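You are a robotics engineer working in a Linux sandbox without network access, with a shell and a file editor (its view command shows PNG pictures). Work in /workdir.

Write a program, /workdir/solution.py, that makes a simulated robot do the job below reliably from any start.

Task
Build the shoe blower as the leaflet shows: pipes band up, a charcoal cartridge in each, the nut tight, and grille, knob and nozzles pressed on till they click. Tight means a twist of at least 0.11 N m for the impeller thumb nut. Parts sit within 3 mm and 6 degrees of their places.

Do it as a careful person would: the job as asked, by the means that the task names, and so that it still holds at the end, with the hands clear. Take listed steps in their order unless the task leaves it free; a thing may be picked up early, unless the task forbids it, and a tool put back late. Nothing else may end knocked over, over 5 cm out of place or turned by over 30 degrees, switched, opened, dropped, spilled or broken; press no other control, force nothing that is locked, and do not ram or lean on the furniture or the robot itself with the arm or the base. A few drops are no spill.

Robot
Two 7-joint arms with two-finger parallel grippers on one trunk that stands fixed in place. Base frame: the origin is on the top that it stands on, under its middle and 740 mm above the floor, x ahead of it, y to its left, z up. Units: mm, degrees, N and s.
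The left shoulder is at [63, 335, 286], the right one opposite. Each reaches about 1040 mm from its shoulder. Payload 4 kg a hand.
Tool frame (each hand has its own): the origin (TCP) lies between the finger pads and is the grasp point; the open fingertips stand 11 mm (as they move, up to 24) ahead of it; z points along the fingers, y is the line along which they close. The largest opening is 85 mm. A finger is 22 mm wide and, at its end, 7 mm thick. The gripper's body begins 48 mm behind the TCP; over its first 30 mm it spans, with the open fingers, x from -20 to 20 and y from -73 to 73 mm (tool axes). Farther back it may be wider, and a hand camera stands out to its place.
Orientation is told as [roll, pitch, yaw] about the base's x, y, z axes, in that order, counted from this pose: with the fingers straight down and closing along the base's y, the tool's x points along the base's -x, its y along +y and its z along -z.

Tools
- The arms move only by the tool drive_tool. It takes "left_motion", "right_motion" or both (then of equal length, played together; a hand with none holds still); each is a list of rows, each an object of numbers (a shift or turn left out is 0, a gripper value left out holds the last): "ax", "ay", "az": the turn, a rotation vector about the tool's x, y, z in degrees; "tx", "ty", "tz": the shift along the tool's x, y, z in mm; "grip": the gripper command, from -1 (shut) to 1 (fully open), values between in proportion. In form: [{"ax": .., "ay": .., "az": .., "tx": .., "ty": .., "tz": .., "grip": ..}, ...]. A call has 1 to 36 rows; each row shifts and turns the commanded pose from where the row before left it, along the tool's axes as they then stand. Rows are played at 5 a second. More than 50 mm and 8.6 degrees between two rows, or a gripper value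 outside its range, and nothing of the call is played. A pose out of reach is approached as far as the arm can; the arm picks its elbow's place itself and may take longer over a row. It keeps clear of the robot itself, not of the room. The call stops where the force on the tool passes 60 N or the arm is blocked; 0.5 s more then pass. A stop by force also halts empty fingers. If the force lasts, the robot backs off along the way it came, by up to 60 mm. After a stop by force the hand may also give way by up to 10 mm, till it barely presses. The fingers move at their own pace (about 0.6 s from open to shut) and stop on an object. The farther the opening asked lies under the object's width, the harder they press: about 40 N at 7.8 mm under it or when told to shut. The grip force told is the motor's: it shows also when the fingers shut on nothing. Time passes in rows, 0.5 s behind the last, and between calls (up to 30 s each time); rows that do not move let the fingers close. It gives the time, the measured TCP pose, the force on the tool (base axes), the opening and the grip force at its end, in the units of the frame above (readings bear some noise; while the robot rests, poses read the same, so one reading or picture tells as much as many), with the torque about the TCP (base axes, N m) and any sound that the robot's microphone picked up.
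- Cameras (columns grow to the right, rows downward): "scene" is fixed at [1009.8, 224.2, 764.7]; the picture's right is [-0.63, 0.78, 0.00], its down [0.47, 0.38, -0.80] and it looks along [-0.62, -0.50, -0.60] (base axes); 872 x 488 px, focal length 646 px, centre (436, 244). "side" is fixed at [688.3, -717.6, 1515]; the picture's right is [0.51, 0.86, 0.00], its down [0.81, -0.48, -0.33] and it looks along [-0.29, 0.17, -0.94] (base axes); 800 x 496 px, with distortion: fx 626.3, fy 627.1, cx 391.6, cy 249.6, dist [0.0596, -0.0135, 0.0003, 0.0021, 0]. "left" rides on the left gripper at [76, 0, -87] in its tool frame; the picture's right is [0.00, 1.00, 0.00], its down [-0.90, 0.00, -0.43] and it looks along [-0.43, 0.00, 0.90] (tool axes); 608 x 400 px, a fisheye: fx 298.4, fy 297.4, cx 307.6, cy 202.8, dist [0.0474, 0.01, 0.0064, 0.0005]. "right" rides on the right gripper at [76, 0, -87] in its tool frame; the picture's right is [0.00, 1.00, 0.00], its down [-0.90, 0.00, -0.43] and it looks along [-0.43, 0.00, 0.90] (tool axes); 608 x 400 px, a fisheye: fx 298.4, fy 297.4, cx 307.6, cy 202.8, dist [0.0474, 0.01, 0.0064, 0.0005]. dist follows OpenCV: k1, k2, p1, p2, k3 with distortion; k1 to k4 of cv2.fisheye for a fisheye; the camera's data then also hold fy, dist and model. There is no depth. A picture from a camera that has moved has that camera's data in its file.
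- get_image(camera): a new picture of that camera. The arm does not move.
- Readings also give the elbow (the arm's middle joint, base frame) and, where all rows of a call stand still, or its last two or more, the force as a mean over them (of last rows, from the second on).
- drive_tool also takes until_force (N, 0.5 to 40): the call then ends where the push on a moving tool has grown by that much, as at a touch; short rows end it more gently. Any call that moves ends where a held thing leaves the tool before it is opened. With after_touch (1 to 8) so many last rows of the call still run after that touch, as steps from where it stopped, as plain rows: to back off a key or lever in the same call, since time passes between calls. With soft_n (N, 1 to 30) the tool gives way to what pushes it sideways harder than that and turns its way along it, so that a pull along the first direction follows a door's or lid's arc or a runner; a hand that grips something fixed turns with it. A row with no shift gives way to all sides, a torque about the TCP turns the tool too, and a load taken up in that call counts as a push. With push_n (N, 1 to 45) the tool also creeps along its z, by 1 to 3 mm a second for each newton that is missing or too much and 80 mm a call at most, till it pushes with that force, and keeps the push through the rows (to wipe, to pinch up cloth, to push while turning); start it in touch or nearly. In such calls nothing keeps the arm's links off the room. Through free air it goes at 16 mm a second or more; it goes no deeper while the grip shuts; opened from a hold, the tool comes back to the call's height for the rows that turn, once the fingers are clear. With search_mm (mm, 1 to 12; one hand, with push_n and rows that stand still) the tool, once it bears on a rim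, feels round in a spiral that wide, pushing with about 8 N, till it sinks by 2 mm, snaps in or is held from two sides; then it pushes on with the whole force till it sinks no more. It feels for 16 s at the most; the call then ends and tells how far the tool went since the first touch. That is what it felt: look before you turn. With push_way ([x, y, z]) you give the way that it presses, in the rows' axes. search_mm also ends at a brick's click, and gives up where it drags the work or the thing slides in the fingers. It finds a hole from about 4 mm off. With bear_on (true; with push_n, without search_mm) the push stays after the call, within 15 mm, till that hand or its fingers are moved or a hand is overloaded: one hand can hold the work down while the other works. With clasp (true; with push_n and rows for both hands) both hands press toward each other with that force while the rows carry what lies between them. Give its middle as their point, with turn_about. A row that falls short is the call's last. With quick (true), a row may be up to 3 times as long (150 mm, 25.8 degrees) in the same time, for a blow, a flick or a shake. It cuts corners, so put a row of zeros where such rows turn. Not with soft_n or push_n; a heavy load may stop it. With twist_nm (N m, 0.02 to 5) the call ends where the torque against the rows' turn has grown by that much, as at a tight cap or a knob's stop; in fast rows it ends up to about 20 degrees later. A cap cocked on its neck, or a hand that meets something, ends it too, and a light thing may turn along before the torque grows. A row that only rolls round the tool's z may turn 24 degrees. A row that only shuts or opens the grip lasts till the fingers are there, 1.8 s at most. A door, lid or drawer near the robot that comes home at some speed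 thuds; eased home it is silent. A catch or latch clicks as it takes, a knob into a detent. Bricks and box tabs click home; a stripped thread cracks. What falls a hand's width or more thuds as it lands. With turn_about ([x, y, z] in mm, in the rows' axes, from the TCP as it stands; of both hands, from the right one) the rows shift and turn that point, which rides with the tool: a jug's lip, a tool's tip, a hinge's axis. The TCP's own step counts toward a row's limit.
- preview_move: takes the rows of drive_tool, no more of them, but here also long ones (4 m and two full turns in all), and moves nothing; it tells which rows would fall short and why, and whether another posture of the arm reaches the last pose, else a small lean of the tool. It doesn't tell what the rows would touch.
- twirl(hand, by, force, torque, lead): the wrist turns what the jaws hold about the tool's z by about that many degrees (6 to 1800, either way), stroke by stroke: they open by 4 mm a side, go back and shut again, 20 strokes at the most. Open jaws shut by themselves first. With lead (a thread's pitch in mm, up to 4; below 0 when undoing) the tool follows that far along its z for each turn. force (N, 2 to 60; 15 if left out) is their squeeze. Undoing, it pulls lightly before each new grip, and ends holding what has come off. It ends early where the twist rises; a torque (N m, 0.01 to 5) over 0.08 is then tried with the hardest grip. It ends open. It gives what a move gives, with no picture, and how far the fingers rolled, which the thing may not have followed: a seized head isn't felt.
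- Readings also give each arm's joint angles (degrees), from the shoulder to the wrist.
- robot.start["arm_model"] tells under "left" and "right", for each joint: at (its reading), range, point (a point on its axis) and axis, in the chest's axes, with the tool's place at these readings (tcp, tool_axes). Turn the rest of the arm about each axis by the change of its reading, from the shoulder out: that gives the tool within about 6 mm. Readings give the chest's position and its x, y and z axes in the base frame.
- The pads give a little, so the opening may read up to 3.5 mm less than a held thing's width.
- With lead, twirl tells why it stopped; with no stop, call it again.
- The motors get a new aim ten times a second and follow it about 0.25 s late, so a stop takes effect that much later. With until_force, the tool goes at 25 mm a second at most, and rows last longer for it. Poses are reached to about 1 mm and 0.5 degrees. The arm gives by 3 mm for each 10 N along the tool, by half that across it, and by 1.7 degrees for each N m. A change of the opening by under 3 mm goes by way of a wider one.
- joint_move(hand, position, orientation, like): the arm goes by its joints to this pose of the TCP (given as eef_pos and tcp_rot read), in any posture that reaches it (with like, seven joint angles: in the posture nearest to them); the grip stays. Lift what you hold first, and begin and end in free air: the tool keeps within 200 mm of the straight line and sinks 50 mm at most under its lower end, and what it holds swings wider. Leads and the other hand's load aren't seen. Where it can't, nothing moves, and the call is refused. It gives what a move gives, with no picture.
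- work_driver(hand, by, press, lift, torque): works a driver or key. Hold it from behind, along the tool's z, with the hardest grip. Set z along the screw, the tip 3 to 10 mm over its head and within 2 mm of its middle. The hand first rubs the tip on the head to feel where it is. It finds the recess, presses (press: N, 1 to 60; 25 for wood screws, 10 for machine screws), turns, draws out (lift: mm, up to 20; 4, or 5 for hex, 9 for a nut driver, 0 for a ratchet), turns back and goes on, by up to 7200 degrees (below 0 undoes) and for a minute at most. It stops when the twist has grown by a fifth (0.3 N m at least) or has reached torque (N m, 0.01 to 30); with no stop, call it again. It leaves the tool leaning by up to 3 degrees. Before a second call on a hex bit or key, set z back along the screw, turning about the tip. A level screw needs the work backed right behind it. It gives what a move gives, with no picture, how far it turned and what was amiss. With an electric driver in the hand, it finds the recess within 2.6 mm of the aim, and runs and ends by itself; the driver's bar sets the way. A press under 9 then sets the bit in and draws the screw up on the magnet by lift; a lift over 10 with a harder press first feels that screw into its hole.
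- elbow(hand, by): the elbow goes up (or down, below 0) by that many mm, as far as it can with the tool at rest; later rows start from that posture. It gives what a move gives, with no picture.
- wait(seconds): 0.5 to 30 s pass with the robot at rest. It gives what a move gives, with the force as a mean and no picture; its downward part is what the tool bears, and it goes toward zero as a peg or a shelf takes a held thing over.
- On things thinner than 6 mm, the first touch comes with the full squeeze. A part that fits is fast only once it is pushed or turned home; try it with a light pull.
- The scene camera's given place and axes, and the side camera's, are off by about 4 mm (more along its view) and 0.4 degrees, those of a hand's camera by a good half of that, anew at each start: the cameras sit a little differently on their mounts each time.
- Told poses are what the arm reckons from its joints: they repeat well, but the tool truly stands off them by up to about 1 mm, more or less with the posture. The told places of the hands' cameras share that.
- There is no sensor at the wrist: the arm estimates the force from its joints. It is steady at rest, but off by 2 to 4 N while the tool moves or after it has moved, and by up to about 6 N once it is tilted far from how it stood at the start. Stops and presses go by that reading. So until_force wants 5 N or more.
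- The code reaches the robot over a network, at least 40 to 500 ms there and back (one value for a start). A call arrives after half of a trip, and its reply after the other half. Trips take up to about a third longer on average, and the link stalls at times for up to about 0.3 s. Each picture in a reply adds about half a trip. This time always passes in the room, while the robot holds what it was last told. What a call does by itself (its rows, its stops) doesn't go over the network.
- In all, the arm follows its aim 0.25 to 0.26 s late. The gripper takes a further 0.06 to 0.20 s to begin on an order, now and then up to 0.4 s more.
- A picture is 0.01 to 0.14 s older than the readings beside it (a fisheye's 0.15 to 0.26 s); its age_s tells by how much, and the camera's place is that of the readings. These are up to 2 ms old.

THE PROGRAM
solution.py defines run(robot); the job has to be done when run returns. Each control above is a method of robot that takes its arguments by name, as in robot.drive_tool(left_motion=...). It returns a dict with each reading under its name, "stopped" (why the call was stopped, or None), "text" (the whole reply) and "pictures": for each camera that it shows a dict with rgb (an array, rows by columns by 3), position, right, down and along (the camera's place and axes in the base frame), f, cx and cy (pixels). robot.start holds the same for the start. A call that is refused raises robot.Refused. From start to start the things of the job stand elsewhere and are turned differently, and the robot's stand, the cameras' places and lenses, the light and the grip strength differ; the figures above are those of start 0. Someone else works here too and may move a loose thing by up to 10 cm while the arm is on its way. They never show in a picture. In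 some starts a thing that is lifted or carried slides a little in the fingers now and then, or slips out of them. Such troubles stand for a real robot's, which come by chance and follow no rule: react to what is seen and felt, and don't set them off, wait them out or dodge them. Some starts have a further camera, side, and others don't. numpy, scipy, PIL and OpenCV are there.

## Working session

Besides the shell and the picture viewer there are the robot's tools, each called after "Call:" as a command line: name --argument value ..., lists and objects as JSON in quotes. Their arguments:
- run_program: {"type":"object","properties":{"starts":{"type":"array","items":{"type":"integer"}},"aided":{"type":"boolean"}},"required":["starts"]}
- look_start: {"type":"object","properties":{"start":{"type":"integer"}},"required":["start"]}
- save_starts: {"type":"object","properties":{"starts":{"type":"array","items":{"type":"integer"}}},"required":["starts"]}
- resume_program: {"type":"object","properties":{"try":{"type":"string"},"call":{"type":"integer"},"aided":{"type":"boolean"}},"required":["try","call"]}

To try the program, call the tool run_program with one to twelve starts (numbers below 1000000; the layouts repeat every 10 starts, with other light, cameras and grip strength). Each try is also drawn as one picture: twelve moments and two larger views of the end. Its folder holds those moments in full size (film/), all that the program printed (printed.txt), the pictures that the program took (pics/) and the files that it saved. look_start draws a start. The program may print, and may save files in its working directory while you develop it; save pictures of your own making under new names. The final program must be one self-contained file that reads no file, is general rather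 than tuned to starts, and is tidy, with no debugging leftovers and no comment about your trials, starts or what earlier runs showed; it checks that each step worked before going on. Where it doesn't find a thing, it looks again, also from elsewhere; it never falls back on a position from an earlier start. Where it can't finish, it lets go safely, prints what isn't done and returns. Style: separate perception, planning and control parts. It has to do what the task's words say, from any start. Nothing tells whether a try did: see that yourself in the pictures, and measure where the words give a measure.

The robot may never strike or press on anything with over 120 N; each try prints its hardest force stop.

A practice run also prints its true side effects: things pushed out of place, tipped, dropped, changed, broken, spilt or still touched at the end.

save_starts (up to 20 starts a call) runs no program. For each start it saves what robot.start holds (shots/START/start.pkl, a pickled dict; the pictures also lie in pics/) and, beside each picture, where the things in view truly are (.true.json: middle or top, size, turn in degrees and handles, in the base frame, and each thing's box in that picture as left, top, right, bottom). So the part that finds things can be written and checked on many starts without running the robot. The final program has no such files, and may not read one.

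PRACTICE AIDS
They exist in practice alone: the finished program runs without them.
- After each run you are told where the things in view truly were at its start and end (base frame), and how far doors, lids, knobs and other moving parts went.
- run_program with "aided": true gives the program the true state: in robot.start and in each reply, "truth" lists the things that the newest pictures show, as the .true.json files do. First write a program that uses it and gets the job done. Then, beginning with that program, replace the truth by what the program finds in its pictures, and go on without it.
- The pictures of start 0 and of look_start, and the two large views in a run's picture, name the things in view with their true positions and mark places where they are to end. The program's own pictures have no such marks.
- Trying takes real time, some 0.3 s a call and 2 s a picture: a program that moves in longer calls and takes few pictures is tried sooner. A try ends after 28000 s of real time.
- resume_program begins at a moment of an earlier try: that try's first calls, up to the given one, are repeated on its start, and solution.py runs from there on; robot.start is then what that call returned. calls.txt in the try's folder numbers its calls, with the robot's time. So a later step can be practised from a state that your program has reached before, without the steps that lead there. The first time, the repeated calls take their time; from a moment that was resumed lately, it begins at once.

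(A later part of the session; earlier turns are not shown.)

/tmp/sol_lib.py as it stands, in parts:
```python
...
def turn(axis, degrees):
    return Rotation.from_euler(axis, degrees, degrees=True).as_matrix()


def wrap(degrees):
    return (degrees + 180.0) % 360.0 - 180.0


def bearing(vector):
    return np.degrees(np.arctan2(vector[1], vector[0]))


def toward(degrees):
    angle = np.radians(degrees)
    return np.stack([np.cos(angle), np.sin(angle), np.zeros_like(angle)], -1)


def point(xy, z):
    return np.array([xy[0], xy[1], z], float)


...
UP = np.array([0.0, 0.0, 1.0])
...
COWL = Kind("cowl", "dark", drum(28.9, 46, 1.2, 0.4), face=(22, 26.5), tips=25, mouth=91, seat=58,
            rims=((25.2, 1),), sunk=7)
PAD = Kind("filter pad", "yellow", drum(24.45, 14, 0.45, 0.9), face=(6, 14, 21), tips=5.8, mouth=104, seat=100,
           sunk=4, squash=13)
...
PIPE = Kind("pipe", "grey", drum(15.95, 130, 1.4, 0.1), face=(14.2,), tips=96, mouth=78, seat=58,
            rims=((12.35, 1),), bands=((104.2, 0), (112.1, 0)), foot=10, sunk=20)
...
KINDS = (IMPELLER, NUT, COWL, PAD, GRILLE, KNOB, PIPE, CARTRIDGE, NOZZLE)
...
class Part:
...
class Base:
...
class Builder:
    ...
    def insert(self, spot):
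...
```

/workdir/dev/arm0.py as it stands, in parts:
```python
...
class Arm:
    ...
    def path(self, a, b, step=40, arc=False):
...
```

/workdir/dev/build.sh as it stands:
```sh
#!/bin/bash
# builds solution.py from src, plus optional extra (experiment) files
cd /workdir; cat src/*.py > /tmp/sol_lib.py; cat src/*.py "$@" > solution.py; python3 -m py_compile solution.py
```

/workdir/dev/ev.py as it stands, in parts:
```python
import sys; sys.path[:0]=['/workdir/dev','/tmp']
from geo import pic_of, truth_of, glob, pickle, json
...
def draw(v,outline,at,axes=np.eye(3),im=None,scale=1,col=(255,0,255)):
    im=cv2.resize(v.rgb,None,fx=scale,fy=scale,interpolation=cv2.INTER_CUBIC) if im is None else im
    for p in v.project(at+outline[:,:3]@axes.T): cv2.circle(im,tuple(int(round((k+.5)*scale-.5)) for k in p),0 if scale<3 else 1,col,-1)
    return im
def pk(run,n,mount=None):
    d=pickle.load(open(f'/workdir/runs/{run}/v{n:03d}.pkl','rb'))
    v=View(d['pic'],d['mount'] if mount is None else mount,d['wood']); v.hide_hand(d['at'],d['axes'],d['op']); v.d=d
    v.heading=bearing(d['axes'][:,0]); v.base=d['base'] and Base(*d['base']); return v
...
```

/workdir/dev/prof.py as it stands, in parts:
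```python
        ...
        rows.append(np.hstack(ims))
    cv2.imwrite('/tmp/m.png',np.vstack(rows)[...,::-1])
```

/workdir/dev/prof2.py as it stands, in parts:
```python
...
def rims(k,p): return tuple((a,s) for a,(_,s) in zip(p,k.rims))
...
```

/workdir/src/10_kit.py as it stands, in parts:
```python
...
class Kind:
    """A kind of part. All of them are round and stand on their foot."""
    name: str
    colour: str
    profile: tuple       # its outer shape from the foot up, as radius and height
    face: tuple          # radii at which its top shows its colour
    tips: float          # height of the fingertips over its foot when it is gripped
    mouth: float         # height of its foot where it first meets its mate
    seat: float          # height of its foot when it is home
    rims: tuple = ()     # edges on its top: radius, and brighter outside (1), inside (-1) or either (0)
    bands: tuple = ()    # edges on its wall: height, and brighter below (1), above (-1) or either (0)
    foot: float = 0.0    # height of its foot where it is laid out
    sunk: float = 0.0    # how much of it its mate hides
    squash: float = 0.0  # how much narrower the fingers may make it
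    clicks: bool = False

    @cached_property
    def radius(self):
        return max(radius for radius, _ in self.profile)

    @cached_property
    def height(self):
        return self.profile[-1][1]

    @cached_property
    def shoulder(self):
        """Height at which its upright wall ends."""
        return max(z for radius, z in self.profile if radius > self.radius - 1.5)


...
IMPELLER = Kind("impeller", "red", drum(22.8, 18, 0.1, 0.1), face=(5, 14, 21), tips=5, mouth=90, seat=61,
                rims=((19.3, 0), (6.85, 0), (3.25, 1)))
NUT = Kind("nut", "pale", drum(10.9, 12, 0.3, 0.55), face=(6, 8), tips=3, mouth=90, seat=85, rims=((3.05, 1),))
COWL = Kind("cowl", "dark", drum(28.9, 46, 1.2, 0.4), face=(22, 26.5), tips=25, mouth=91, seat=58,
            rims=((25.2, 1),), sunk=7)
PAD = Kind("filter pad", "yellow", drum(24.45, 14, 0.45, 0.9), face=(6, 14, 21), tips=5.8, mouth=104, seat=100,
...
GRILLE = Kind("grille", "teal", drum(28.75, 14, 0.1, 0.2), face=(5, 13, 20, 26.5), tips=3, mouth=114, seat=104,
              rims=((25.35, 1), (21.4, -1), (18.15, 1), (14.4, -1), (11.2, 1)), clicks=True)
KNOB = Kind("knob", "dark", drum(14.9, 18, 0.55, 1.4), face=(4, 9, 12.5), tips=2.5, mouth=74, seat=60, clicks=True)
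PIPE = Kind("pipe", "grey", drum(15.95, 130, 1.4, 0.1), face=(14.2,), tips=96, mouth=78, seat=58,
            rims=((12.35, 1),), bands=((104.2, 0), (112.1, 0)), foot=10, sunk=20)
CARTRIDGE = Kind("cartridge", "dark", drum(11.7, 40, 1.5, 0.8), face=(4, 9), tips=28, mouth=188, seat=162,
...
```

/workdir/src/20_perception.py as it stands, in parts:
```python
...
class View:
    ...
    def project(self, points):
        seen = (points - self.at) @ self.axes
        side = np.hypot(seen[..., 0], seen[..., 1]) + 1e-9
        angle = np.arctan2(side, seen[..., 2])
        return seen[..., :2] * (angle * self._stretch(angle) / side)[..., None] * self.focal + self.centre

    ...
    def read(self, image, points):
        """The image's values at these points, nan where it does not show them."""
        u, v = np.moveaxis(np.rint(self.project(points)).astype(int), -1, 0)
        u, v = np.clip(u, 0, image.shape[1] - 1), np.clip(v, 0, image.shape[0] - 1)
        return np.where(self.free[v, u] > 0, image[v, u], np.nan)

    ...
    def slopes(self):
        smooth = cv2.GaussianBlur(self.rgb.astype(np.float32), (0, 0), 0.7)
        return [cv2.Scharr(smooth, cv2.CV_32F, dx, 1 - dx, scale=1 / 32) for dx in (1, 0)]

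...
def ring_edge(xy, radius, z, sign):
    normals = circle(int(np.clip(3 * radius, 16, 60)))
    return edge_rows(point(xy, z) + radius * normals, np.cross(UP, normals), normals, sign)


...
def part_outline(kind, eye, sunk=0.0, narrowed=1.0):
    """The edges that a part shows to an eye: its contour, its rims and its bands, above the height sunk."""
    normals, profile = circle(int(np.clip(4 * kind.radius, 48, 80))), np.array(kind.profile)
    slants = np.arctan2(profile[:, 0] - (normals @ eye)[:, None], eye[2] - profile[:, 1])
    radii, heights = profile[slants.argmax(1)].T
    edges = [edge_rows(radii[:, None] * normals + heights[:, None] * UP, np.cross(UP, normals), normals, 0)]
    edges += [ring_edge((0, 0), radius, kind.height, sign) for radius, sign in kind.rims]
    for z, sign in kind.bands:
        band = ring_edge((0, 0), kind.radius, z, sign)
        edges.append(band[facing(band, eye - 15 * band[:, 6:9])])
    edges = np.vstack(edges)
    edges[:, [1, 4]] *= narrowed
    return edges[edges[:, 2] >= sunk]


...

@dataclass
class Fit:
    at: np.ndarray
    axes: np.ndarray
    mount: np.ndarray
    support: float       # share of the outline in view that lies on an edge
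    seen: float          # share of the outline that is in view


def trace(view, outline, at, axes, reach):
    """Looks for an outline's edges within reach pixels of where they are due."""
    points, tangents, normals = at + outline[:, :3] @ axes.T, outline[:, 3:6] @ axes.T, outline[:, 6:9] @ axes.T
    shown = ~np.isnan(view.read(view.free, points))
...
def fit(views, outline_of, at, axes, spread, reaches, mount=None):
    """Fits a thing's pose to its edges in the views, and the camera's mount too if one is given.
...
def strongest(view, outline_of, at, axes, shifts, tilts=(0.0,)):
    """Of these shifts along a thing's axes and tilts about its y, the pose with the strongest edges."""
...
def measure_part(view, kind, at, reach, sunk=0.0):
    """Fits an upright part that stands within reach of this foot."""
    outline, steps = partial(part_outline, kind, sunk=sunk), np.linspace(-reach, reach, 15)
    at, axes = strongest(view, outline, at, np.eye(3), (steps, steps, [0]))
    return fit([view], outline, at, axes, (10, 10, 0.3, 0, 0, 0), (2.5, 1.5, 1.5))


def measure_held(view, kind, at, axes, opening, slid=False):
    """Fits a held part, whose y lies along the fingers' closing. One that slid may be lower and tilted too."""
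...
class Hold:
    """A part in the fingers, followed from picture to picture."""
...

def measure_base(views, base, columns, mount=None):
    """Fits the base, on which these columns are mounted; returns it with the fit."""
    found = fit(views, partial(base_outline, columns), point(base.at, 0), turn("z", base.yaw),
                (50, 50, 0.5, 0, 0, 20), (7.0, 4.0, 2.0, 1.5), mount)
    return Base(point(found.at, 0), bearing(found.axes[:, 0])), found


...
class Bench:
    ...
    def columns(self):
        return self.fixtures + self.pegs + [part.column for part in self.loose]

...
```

```bash
cd /workdir && python3 - <<'E'
p='/workdir/src/20_perception.py'; s=open(p).read()
old=s[s.index('def measure_base'):s.index('@dataclass\nclass Bench')]
new='''def measure_base(view, base, columns):
    """Fits the base, which stands near this place and carries these columns."""
    outline, steps = partial(base_outline, columns), np.arange(-15, 15.1, 1.5)
    at, axes = strongest(view, outline, base.at, turn("z", base.yaw), (steps, steps, [0]))
    return fit([view], outline, at, axes, (50, 50, 0.5, 0, 0, 20), (7.0, 4.0, 2.0, 1.5))


def measure_mount(views, base):
    """Fits the bare base and the camera's mount to views from all round."""
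    apparent = [measure_base(view, base, []) for view in views]
    middle = point(np.mean([seen.at for seen in apparent], axis=0), 0)
    shift = np.mean([point(middle - seen.at, 0) @ view.axes for view, seen in zip(views, apparent)], axis=0)
    return fit(views, partial(base_outline, []), middle, apparent[0].axes, (50, 50, 0.5, 0, 0, 20),
               (7.0, 4.0, 2.0, 1.5), np.r_[shift, 0, 0, 0])


'''
s=s.replace(old,new)
s=s.replace('''    seen: float          # share of the outline that is in view
''','''    seen: float          # share of the outline that is in view

    @property
    def as_base(self):
        return Base(point(self.at, 0), bearing(self.axes[:, 0]))
''')
open(p,'w').write(s)
E
bash dev/build.sh; python3 - <<'E'
import sys; sys.path.insert(0,'/workdir/dev')
from ev import *
V=[pk('012_start7',n) for n in (2,3,4,5)]
t=time.time()
for v in V:
    f=measure_base(v,v.base,[]); print(f.at,round(f.support,2),end=' | ')
print(time.time()-t)
f=measure_mount(V,V[0].base); print(f.at,f.mount,f.support,f.seen); M=f.mount
# replay all holds with the right mount
import re
L=open('runs/012_start7/log.txt').read().split('\n'); H=None
for i,l in enumerate(L):
    m=re.match(r'  pic (\d+)',l)
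    if not m: continue
    n=int(m[1]); v=pk('012_start7',n,M); nxt=L[i+1]
    if nxt.startswith('      part'): k=[k for k in KINDS if nxt.startswith('      part '+k.name)][0]
    if not nxt.startswith('      held'): H=None; continue
    if H is None:
        at=point(v.d['at'],k.foot); H=Hold(Part(k,at),v,v.heading,v.d['op']); print('\n',k.name,n,'off',((H.foot-at)@H.axes),'s%.2f'%H.support,end=': '); ref=H.in_view
    else:
        at,axes=v.at+v.axes@ref[0],v.axes@ref[1]
        f=measure_held(v,k,at,axes,H.opening); g=measure_held(v,k,at,axes,H.opening,True)
        d=(f.at-at)@axes; e=(g.at-at)@axes
        print('%d[%.1f %.1f s%.2f|%.0f %.0f t%.0f s%.2f]'%(n,d[0],d[1],f.support,e[0],e[2],np.degrees(np.arcsin(g.axes[2,0])),g.support),end=' ') if 'done' not in dir() and (n%2 or True) and (L[i-1].find('2rows')<0) else 0
E
```

```text
[ 441.18 -178.29   -1.97] 0.93 | [ 447.21 -175.38   -1.81] 0.77 | [ 444.97 -169.43   -2.28] 0.91 | [ 438.5  -172.05   -1.86] 0.79 | 0.4693877696990967
[ 442.97 -173.86   -0.07] [ 0.29  3.91 -0.35 -0.34 -0.05  0.  ] 0.9399714149595045 0.8830458561211612

 impeller 12 off [-2.45 -1.82  0.02] s0.24: 13[-3.7 2.0 s0.92|-13 -10 t-6 s0.44] 15[-3.0 1.4 s0.38|-5 1 t25 s0.41] 17[-0.6 1.6 s0.39|-4 2 t25 s0.39] 
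 nut 21 off [ 1.49 -0.54 -0.  ] s0.17: 22[-0.2 2.0 s0.17|-7 1 t-1 s1.00] 23[-0.2 -0.8 s0.19|-7 0 t-1 s1.00] 24[-0.4 -1.4 s0.27|-6 1 t1 s0.96] 
 cowl 35 off [-2.4  -1.12 -0.01] s0.19: 36[-3.0 1.1 s0.38|2 3 t16 s0.26] 37[-3.1 1.1 s0.46|-5 0 t-0 s0.66] 38[-3.1 1.0 s0.50|1 3 t17 s0.33] 44[-0.2 0.1 s0.33|1 5 t3 s0.45] 
 filter pad 48 off [-2.91 -1.42  0.01] s0.07: 49[-3.6 1.1 s0.68|-11 -5 t8 s0.42] 50[-3.4 1.2 s0.68|-8 -6 t-8 s0.48] 51[-3.4 1.2 s0.56|-6 -3 t-2 s0.55] 57[-3.3 1.2 s0.50|-7 -5 t-3 s0.50] 
 grille 61 off [ 1.26 -1.53  0.03] s0.17: 62[0.4 1.1 s0.20|-13 -7 t-4 s0.32] 63[1.9 1.7 s0.21|-13 -6 t2 s0.24] 64[-0.5 -0.6 s0.20|-13 -6 t-3 s0.35] 65[-0.3 -0.1 s0.21|-2 7 t4 s0.35] 
 knob 69 off [-2.16  2.04 -0.  ] s0.10: 70[-3.0 -0.5 s0.19|2 7 t12 s0.56] 71[-2.9 0.0 s0.16|1 5 t12 s0.68] 72[-1.2 0.5 s0.19|2 7 t14 s0.60] 78[-2.3 0.1 s0.26|3 8 t14 s0.60] 
 pipe 82 off [-2.18 -1.91  0.03] s0.24: 83[-2.6 -1.5 s0.25|-6 -9 t2 s0.38] 84[-3.1 2.3 s0.38|24 -0 t18 s0.33] 85[-3.5 1.7 s0.42|-1 -1 t2 s0.38] 91[-3.1 2.1 s0.39|-10 -3 t-1 s0.35] 
 pipe 95 off [-2.46  0.76  0.01] s0.25: 96[-2.6 1.3 s0.21|-5 -1 t0 s0.54] 97[-1.1 1.4 s0.24|22 -1 t18 s0.40] 98[-1.4 1.3 s0.29|-1 -1 t2 s0.57] 100[0.2 1.8 s0.30|-10 -1 t-2 s0.69] 
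 pipe 104 off [-2.44 -1.53  0.02] s0.23: 105[-2.8 0.5 s0.27|-5 -2 t0 s0.35] 106[-2.3 1.0 s0.28|23 -5 t20 s0.29] 107[-2.7 0.7 s0.26|-2 -2 t2 s0.36] 113[-2.6 0.8 s0.27|-12 -9 t-0 s0.32] 
 pipe 117 off [-1.89  1.41  0.03] s0.25: 118[-2.3 -1.6 s0.18|-4 0 t-0 s0.57] 119[-2.0 -1.9 s0.22|24 -0 t18 s0.37] 120[-2.4 0.5 s0.33|-3 -7 t3 s0.50] 126[-2.7 0.4 s0.27|-8 0 t-2 s0.67] 
 cartridge 130 off [-2.26 -1.33 -0.  ] s0.06: 131[-2.2 -1.7 s0.07|-8 -5 t1 s0.44] 132[-2.9 -1.1 s0.09|-7 -4 t0 s0.47] 133[-2.6 -0.5 s0.15|-9 -14 t-24 s0.25] 136[-3.0 -0.1 s0.19|-20 -6 t-16 s0.37] 
 cartridge 140 off [-1.74  1.8  -0.  ] s0.04: 141[-2.9 0.5 s0.11|-5 -1 t0 s0.95] 142[-3.0 0.4 s0.13|-9 -11 t3 s0.63] 143[2.4 -0.9 s0.24|-8 -14 t-25 s0.42] 149[-2.2 1.7 s0.12|-19 -6 t-14 s0.36] 
 cartridge 153 off [-1.   -1.52  0.  ] s0.03: 
```

```bash
cd /workdir && cat > /tmp/t.py <<'E'
import sys; sys.path.insert(0,'/workdir/dev')
from ev import *
M=np.array([0.29,3.91,-0.35,-0.34,-0.05,0])
import re
L=open('runs/012_start7/log.txt').read().split('\n'); H=None
for i,l in enumerate(L):
    m=re.match(r'  pic (\d+)',l)
    if not m: continue
    n=int(m[1]); v=pk('012_start7',n,M); nxt=L[i+1]
    if nxt.startswith('      part'):
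        k=[k for k in KINDS if nxt.startswith('      part '+k.name)][0]
        P=measure_part(v,k,point(v.d['at']-5*toward(v.heading),k.foot),7)
    if not nxt.startswith('      held'): H=None; continue
    if H is None:
        at=point(P.at,k.foot); H=Hold(Part(k,at),v,v.heading,v.d['op']); print('\n',k.name,n,'s%.2f'%P.support,'off',((H.foot-at)@H.axes),'tcp',((H.foot-v.d['at'])@H.axes)[:2],'s%.2f'%H.support,end=': '); ref=H.in_view
    elif L[i-1].find('2rows')<0:
        at,axes=v.at+v.axes@ref[0],v.axes@ref[1]
        f=measure_held(v,k,at,axes,H.opening); g=measure_held(v,k,at,axes,H.opening,True)
        d=(f.at-at)@axes; e=(g.at-at)@axes
        print('%d[%.1f %.1f s%.2f|%.0f %.0f t%.0f s%.2f]'%(n,d[0],d[1],f.support,e[0],e[2],np.degrees(np.arcsin(g.axes[2,0])),g.support),end=' ')
E
python3 /tmp/t.py
```

```text
 impeller 12 s0.97 off [-0.24  2.64  0.  ] tcp [-6.22  0.15] s0.94: 13[0.0 0.0 s0.94|-0 0 t-0 s0.94] 15[0.1 -0.0 s0.84|0 -0 t1 s0.78] 17[0.0 -0.0 s0.78|-0 -0 t0 s0.78] 
 nut 21 s0.67 off [-0.15  2.07  0.03] tcp [-6.04 -0.06] s0.83: 22[0.1 -0.0 s0.98|-16 -13 t-26 s0.38] 23[0.1 0.1 s1.00|0 0 t-1 s1.00] 24[0.1 0.0 s0.96|1 1 t-0 s0.96] 
 cowl 35 s0.59 off [0.72 1.69 0.02] tcp [-5.53 -0.83] s0.22: 36[-0.5 0.6 s0.41|-0 -1 t5 s0.46] 37[-1.0 0.9 s0.57|-1 1 t-0 s0.76] 38[-0.1 0.9 s0.50|8 6 t6 s0.47] 44[-1.5 1.0 s0.44|4 5 t1 s0.49] 
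 filter pad 48 s0.97 off [-0.29  2.1   0.03] tcp [-6.53 -0.31] s0.67: 49[-0.1 0.8 s0.69|2 3 t3 s0.98] 50[0.1 0.0 s0.68|2 3 t5 s1.00] 51[0.1 0.6 s0.65|3 3 t5 s1.00] 57[0.0 0.3 s0.56|3 4 t6 s0.85] 
 grille 61 s0.89 off [-0.23  2.38  0.03] tcp [-6.25  0.27] s0.86: 62[0.0 -0.0 s0.70|0 -0 t-0 s0.70] 63[-0.1 0.0 s0.61|-1 -1 t4 s0.41] 64[0.0 0.0 s0.66|0 0 t2 s0.76] 65[-0.0 -0.0 s0.84|0 0 t0 s0.82] 
 knob 69 s0.97 off [-0.09  2.2   0.04] tcp [-6.46  0.08] s1.00: 70[-0.0 0.0 s1.00|-0 -0 t-3 s1.00] 71[-0.1 0.0 s0.95|-0 -0 t-1 s0.95] 72[-0.1 0.0 s0.93|-0 0 t-1 s0.93] 78[-0.0 0.0 s1.00|-0 0 t-1 s1.00] 
 pipe 82 s0.87 off [0.37 1.93 0.01] tcp [-6.01 -0.42] s0.50: 83[-0.1 0.7 s0.69|-0 0 t-0 s0.69] 84[-0.2 0.7 s0.59|-0 -0 t0 s0.61] 85[0.1 0.6 s0.68|-1 -4 t1 s0.57] 91[0.1 0.7 s0.57|-5 -0 t-2 s0.76] 
 pipe 95 s0.96 off [-0.06  1.33 -0.04] tcp [-6.8  -1.27] s0.44: 96[-0.6 1.7 s0.61|-2 -8 t2 s0.46] 97[-0.8 1.7 s0.57|25 -2 t18 s0.24] 98[-0.6 1.7 s0.61|-2 -11 t6 s0.51] 100[-0.7 1.7 s0.63|-6 -3 t-2 s0.38] 
 pipe 104 s0.91 off [-0.07  2.67  0.05] tcp [-6.71  0.31] s0.73: 105[-0.1 0.2 s0.70|-0 -1 t0 s0.70] 106[-0.1 0.3 s0.63|-1 -1 t0 s0.70] 107[0.2 0.2 s0.71|-0 -1 t0 s0.74] 113[-0.1 0.3 s0.65|-4 -0 t-2 s0.69] 
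 pipe 117 s0.92 off [0.32 2.21 0.04] tcp [-5.9  -0.59] s0.54: 118[-0.1 0.7 s0.63|0 1 t-0 s0.69] 119[-0.1 0.7 s0.61|-1 -1 t0 s0.65] 120[-0.0 0.6 s0.74|-0 -1 t0 s0.72] 126[0.2 0.7 s0.61|-4 0 t-2 s0.74] 
 cartridge 130 s0.94 off [ 0.11  2.16 -0.05] tcp [-6.95  0.47] s0.94: 131[-0.0 0.0 s0.96|-0 -1 t0 s0.96] 132[-0.0 0.0 s0.93|-0 -0 t1 s0.93] 133[0.0 -0.0 s0.93|-0 -0 t1 s0.93] 136[-0.0 -0.0 s0.53|-16 -9 t-13 s0.32] 
 cartridge 140 s0.93 off [ 0.07  2.68 -0.02] tcp [-6.17  0.11] s0.94: 141[0.0 0.0 s0.94|-0 -0 t0 s0.94] 142[0.0 -0.0 s0.93|-0 -0 t0 s0.93] 143[0.1 -0.0 s0.93|0 -0 t0 s0.93] 149[0.0 -0.1 s0.52|-16 -9 t-12 s0.49] 
 cartridge 153 s0.94 off [-0.02  2.18 -0.03] tcp [-6.68  0.26] s0.97: 
```

```bash
cd /workdir && cat > dev/ov.py <<'E'
import sys; sys.path.insert(0,'/workdir/dev')
from ev import *
from PIL import Image
def tile(v,kind=None,f=None,op=None,crop=(190,150,430,380),sc=2,txt=''):
    im=cv2.resize(v.rgb,None,fx=sc,fy=sc,interpolation=cv2.INTER_CUBIC)
    im=(255*(im/255.)**0.6).astype(np.uint8)
    if f is not None:
        o=part_outline(kind,(v.at-f.at)@f.axes,narrowed=op/(2*kind.radius) if kind.squash and op else 1.0)
        o=o[~np.isnan(v.read(v.free,f.at+o[:,:3]@f.axes.T))]
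        draw(v,o,f.at,f.axes,im,sc)
    im=im[crop[1]*sc:crop[3]*sc,crop[0]*sc:crop[2]*sc].copy(); cv2.putText(im,txt,(4,14),0,0.5,(255,0,255),1); return im
def sheet(T,cols=4,name='/tmp/m.png'):
    while len(T)%cols: T.append(0*T[0])
    Image.fromarray(np.vstack([np.hstack(T[i:i+cols]) for i in range(0,len(T),cols)])).save(name)
E
python3 - <<'E'
import sys; sys.path.insert(0,'/workdir/dev')
from ov import *
M=np.array([0.29,3.91,-0.35,-0.34,-0.05,0]); T=[]
for k,ns in ((COWL,(34,35,37)),(PAD,(47,48,50)),(PIPE,(103,104,106))):
    for n in ns:
        v=pk('012_start7',n,M)
        if n==ns[0]: f=measure_part(v,k,point(v.d['at']-5*toward(v.heading),k.foot),7); T.append(tile(v,k,f,crop=(190,110,430,340),txt=f'{n} {f.support:.2f}')); continue
        if n==ns[1]: hang=v.d['at'][2]-k.foot
        at=v.d['at']-hang*UP-6.2*toward(v.heading); 
        f=measure_held(v,k,at,turn('z',v.heading),v.d['op']); T.append(tile(v,k,f,v.d['op'],txt=f'{n} {f.support:.2f} {(f.at-at)@f.axes}'))
sheet(T,3)
E
```

```text
(no output)
```

View /tmp/m.png

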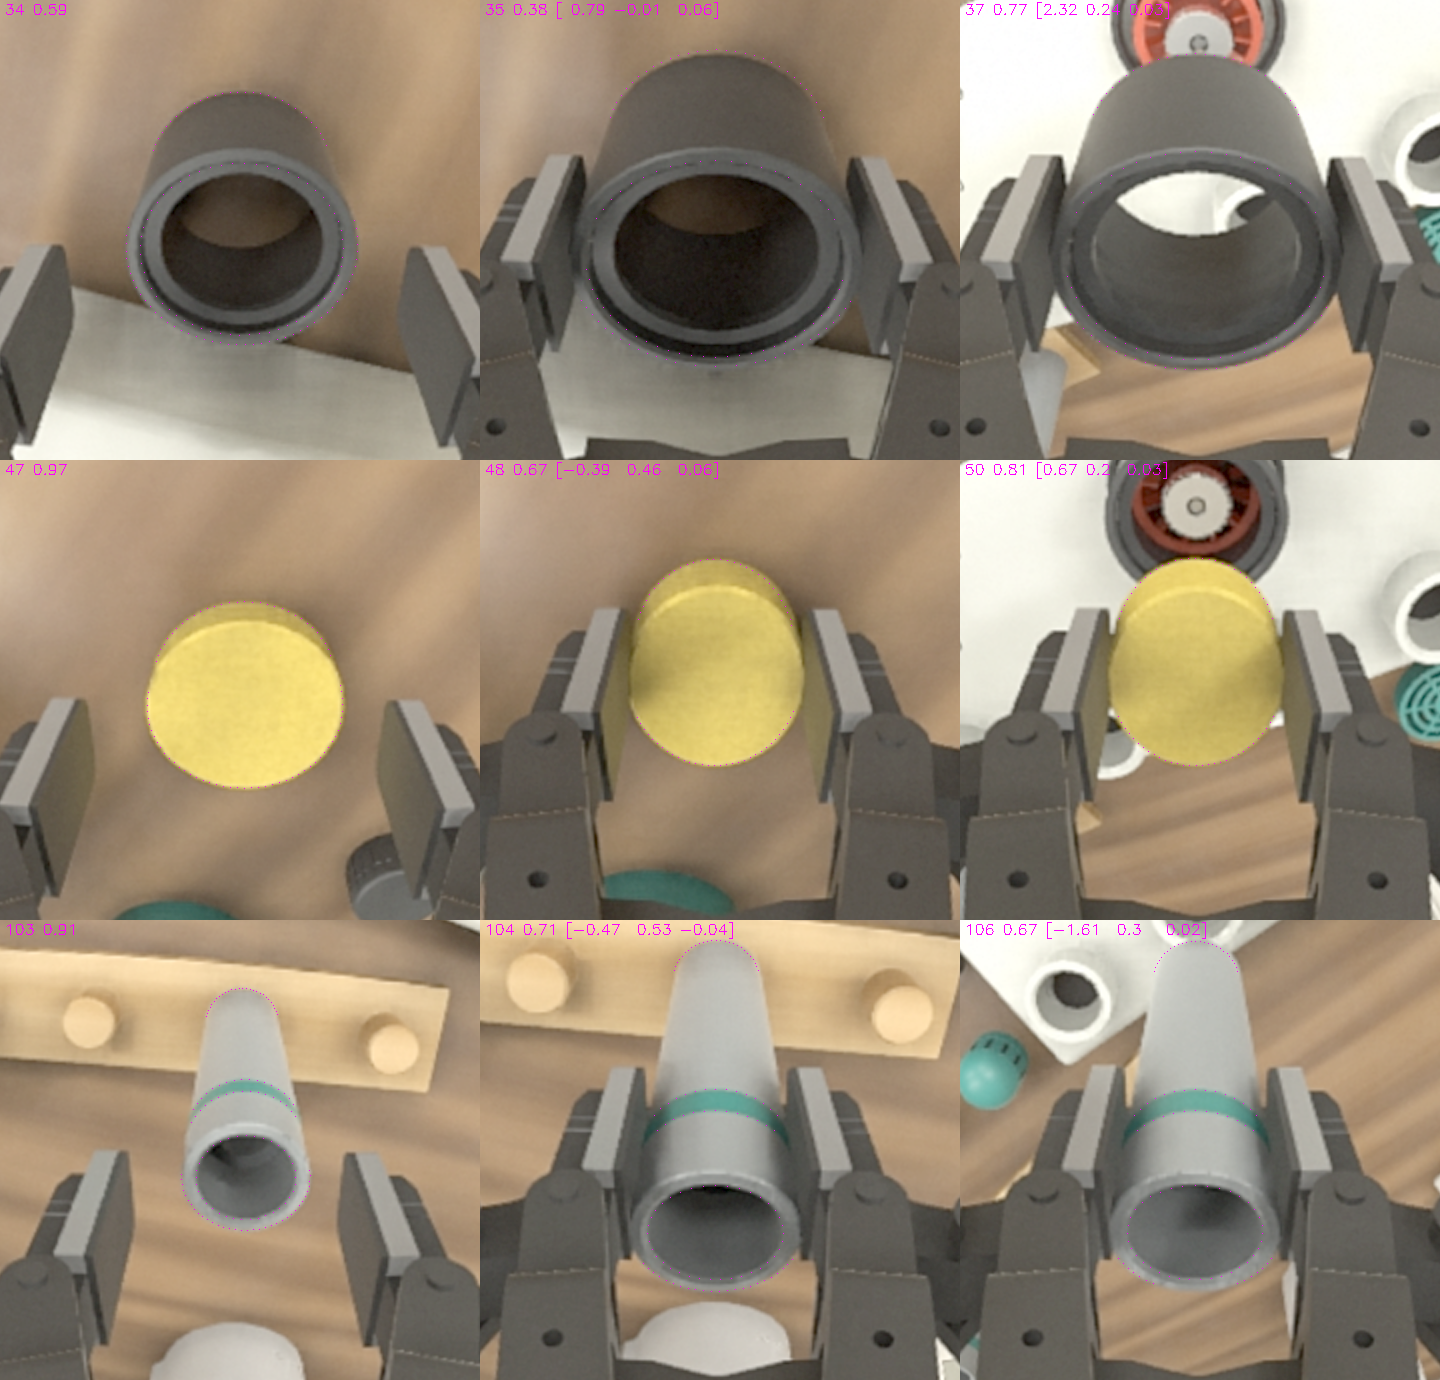

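```bash
cd /workdir && python3 - <<'E'
p='/workdir/src/20_perception.py'; s=open(p).read()
s=s.replace('''        smooth = cv2.GaussianBlur(self.rgb.astype(np.float32), (0, 0), 0.7)
        return [cv2.Scharr(smooth, cv2.CV_32F, dx, 1 - dx, scale=1 / 32) for dx in (1, 0)]''','''        """The picture's slopes to the right and downward, raised where it is dark."""
        smooth = cv2.GaussianBlur(self.rgb.astype(np.float32), (0, 0), 0.7)
        gain = np.sqrt(138 / (cv2.GaussianBlur(smooth.mean(-1), (0, 0), 6) + 10))[..., None]
        return [cv2.Scharr(smooth, cv2.CV_32F, dx, 1 - dx, scale=1 / 32) * gain for dx in (1, 0)]''')
s=s.replace("edges += [ring_edge((0, 0), radius, kind.height, sign) for radius, sign in kind.rims]","edges += [ring_edge((0, 0), radius, kind.height - depth, sign) for radius, depth, sign in kind.rims]")
open(p,'w').write(s)
p='/workdir/src/10_kit.py'; s=open(p).read()
s=s.replace("# edges on its top: radius, and brighter outside (1), inside (-1) or either (0)","# edges on its top: radius, depth, and brighter outside (1), inside (-1) or either (0)")
s=s.replace("rims=((19.3, 0), (6.85, 0), (3.25, 1))","rims=((19.3, 0, 0), (6.85, 0, 0), (3.25, 0, 1))").replace("rims=((3.05, 1),)","rims=((3.05, 0, 1),)")
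s=s.replace("rims=((25.2, 1),)","rims=((25.2, 0, 1), (21.0, 4, 1))")
s=s.replace("rims=((25.35, 1), (21.4, -1), (18.15, 1), (14.4, -1), (11.2, 1)), clicks=True)","rims=((25.35, 0, 1), (21.4, 0, -1), (18.15, 0, 1), (14.4, 0, -1), (11.2, 0, 1)), clicks=True)")
s=s.replace("rims=((12.35, 1),)","rims=((12.35, 0, 1),)")
open(p,'w').write(s)
E
bash dev/build.sh; python3 - <<'E'
import sys; sys.path.insert(0,'/workdir/dev')
from ov import *
M=np.array([0.29,3.91,-0.35,-0.34,-0.05,0])
for n in (33,34,35,36):
    v=pk('012_start7',n,M); k=replace(COWL,rims=COWL.rims[:1]); z=0 if n<36 else 55
    f=measure_part(v,k,point((599,-315+2.5*(n>34)),z),4)
    for dep in (3,4,5):
        out=[]
        for r in np.arange(19,23.1,0.25):
            o=ring_edge((0,0),r,46-dep,1); pts,pix,ac,c=trace(v,o,f.at,np.eye(3),1.5)
            e=((v.project(f.at+pts)-pix)*ac).sum(1); out.append(((np.abs(e)<0.5).sum()/c,r))
        print(n,f.at,round(f.support,2),dep,max(out))
E
```

```text
33 [ 598.45 -314.83   -0.03] 0.69 3 (np.float64(0.45), np.float64(20.0))
33 [ 598.45 -314.83   -0.03] 0.69 4 (np.float64(0.85), np.float64(20.5))
33 [ 598.45 -314.83   -0.03] 0.69 5 (np.float64(0.95), np.float64(20.75))
34 [ 598.55 -314.72   -0.02] 0.47 3 (np.float64(0.48333333333333334), np.float64(20.25))
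34 [ 598.55 -314.72   -0.02] 0.47 4 (np.float64(0.95), np.float64(20.5))
34 [ 598.55 -314.72   -0.02] 0.47 5 (np.float64(0.38333333333333336), np.float64(21.25))
35 [ 600.2  -312.89    0.08] 0.39 3 (np.float64(0.6333333333333333), np.float64(20.25))
35 [ 600.2  -312.89    0.08] 0.39 4 (np.float64(0.4), np.float64(21.0))
35 [ 600.2  -312.89    0.08] 0.39 5 (np.float64(0.41379310344827586), np.float64(19.5))
36 [ 600.24 -313.33   55.08] 0.41 3 (np.float64(0.6166666666666667), np.float64(20.25))
36 [ 600.24 -313.33   55.08] 0.41 4 (np.float64(0.38333333333333336), np.float64(21.0))
36 [ 600.24 -313.33   55.08] 0.41 5 (np.float64(0.27586206896551724), np.float64(19.5))
```

```bash
cd /workdir && sed -i 's/(21.0, 4, 1)/(20.6, 4, 1)/' src/10_kit.py && bash dev/build.sh && python3 - <<'E'
import sys; sys.path.insert(0,'/workdir/dev')
from ov import *
M=np.array([0.29,3.91,-0.35,-0.34,-0.05,0]); T=[]
for n,at in ((34,(599,-315,0)),(35,(600,-312.5,0)),(37,(487,-186,143))):
    v=pk('012_start7',n,M); at=np.array(at,float)
    f=measure_part(v,COWL,at,4) if n==34 else measure_held(v,COWL,at,turn('z',v.heading),58,n==37)
    T.append(tile(v,COWL,f,crop=(225,150,395,340),sc=3,txt=f'{n} {f.support:.2f} {f.at}'))
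    o=part_outline(COWL,(v.at-f.at)@f.axes); N=80
    for nm,oo in (('contour',o[:N]),('rim',o[N:N+60]),('ledge',o[N+60:])):
        pts,pix,ac,c=trace(v,oo,f.at,f.axes,2.5); e=((v.project(f.at+pts@f.axes.T)-pix)*ac).sum(1); b=np.degrees(np.arctan2(pts[:,1],pts[:,0]))
        b=wrap(b-(v.heading if n==34 else 0))
        print(n,nm,c,len(e),[round(float(np.median(e[np.abs(wrap(b-a))<23])),1) if (np.abs(wrap(b-a))<23).any() else None for a in range(0,360,45)])
sheet(T,3)
E
```

```text
34 contour 80 79 [0.4, 0.4, 0.5, -0.5, -0.5, -0.9, 0.0, 0.4]
34 rim 60 60 [-1.3, -1.8, -2.0, -1.0, 0.4, 0.4, 0.1, -1.7]
34 ledge 60 60 [-0.1, -0.0, 0.0, 0.1, 0.1, 0.1, -0.0, -0.2]
35 contour 59 52 [0.9, 0.4, 0.3, 2.1, 1.7, -1.1, -0.5, 1.0]
35 rim 50 44 [-1.5, -1.7, 0.2, 0.2, 0.3, 0.5, 0.5, -1.9]
35 ledge 60 60 [0.0, -0.0, -0.1, -0.3, -0.0, -0.0, 0.0, -0.1]
37 contour 60 60 [0.1, -0.4, -0.6, -0.4, -0.1, -0.1, -0.0, 0.1]
37 rim 50 49 [0.2, -0.8, 0.2, 0.1, 0.9, 0.7, 0.6, -0.4]
37 ledge 60 25 [-1.4, -2.1, 2.0, 0.1, 0.2, 0.1, 2.4, -2.6]
```

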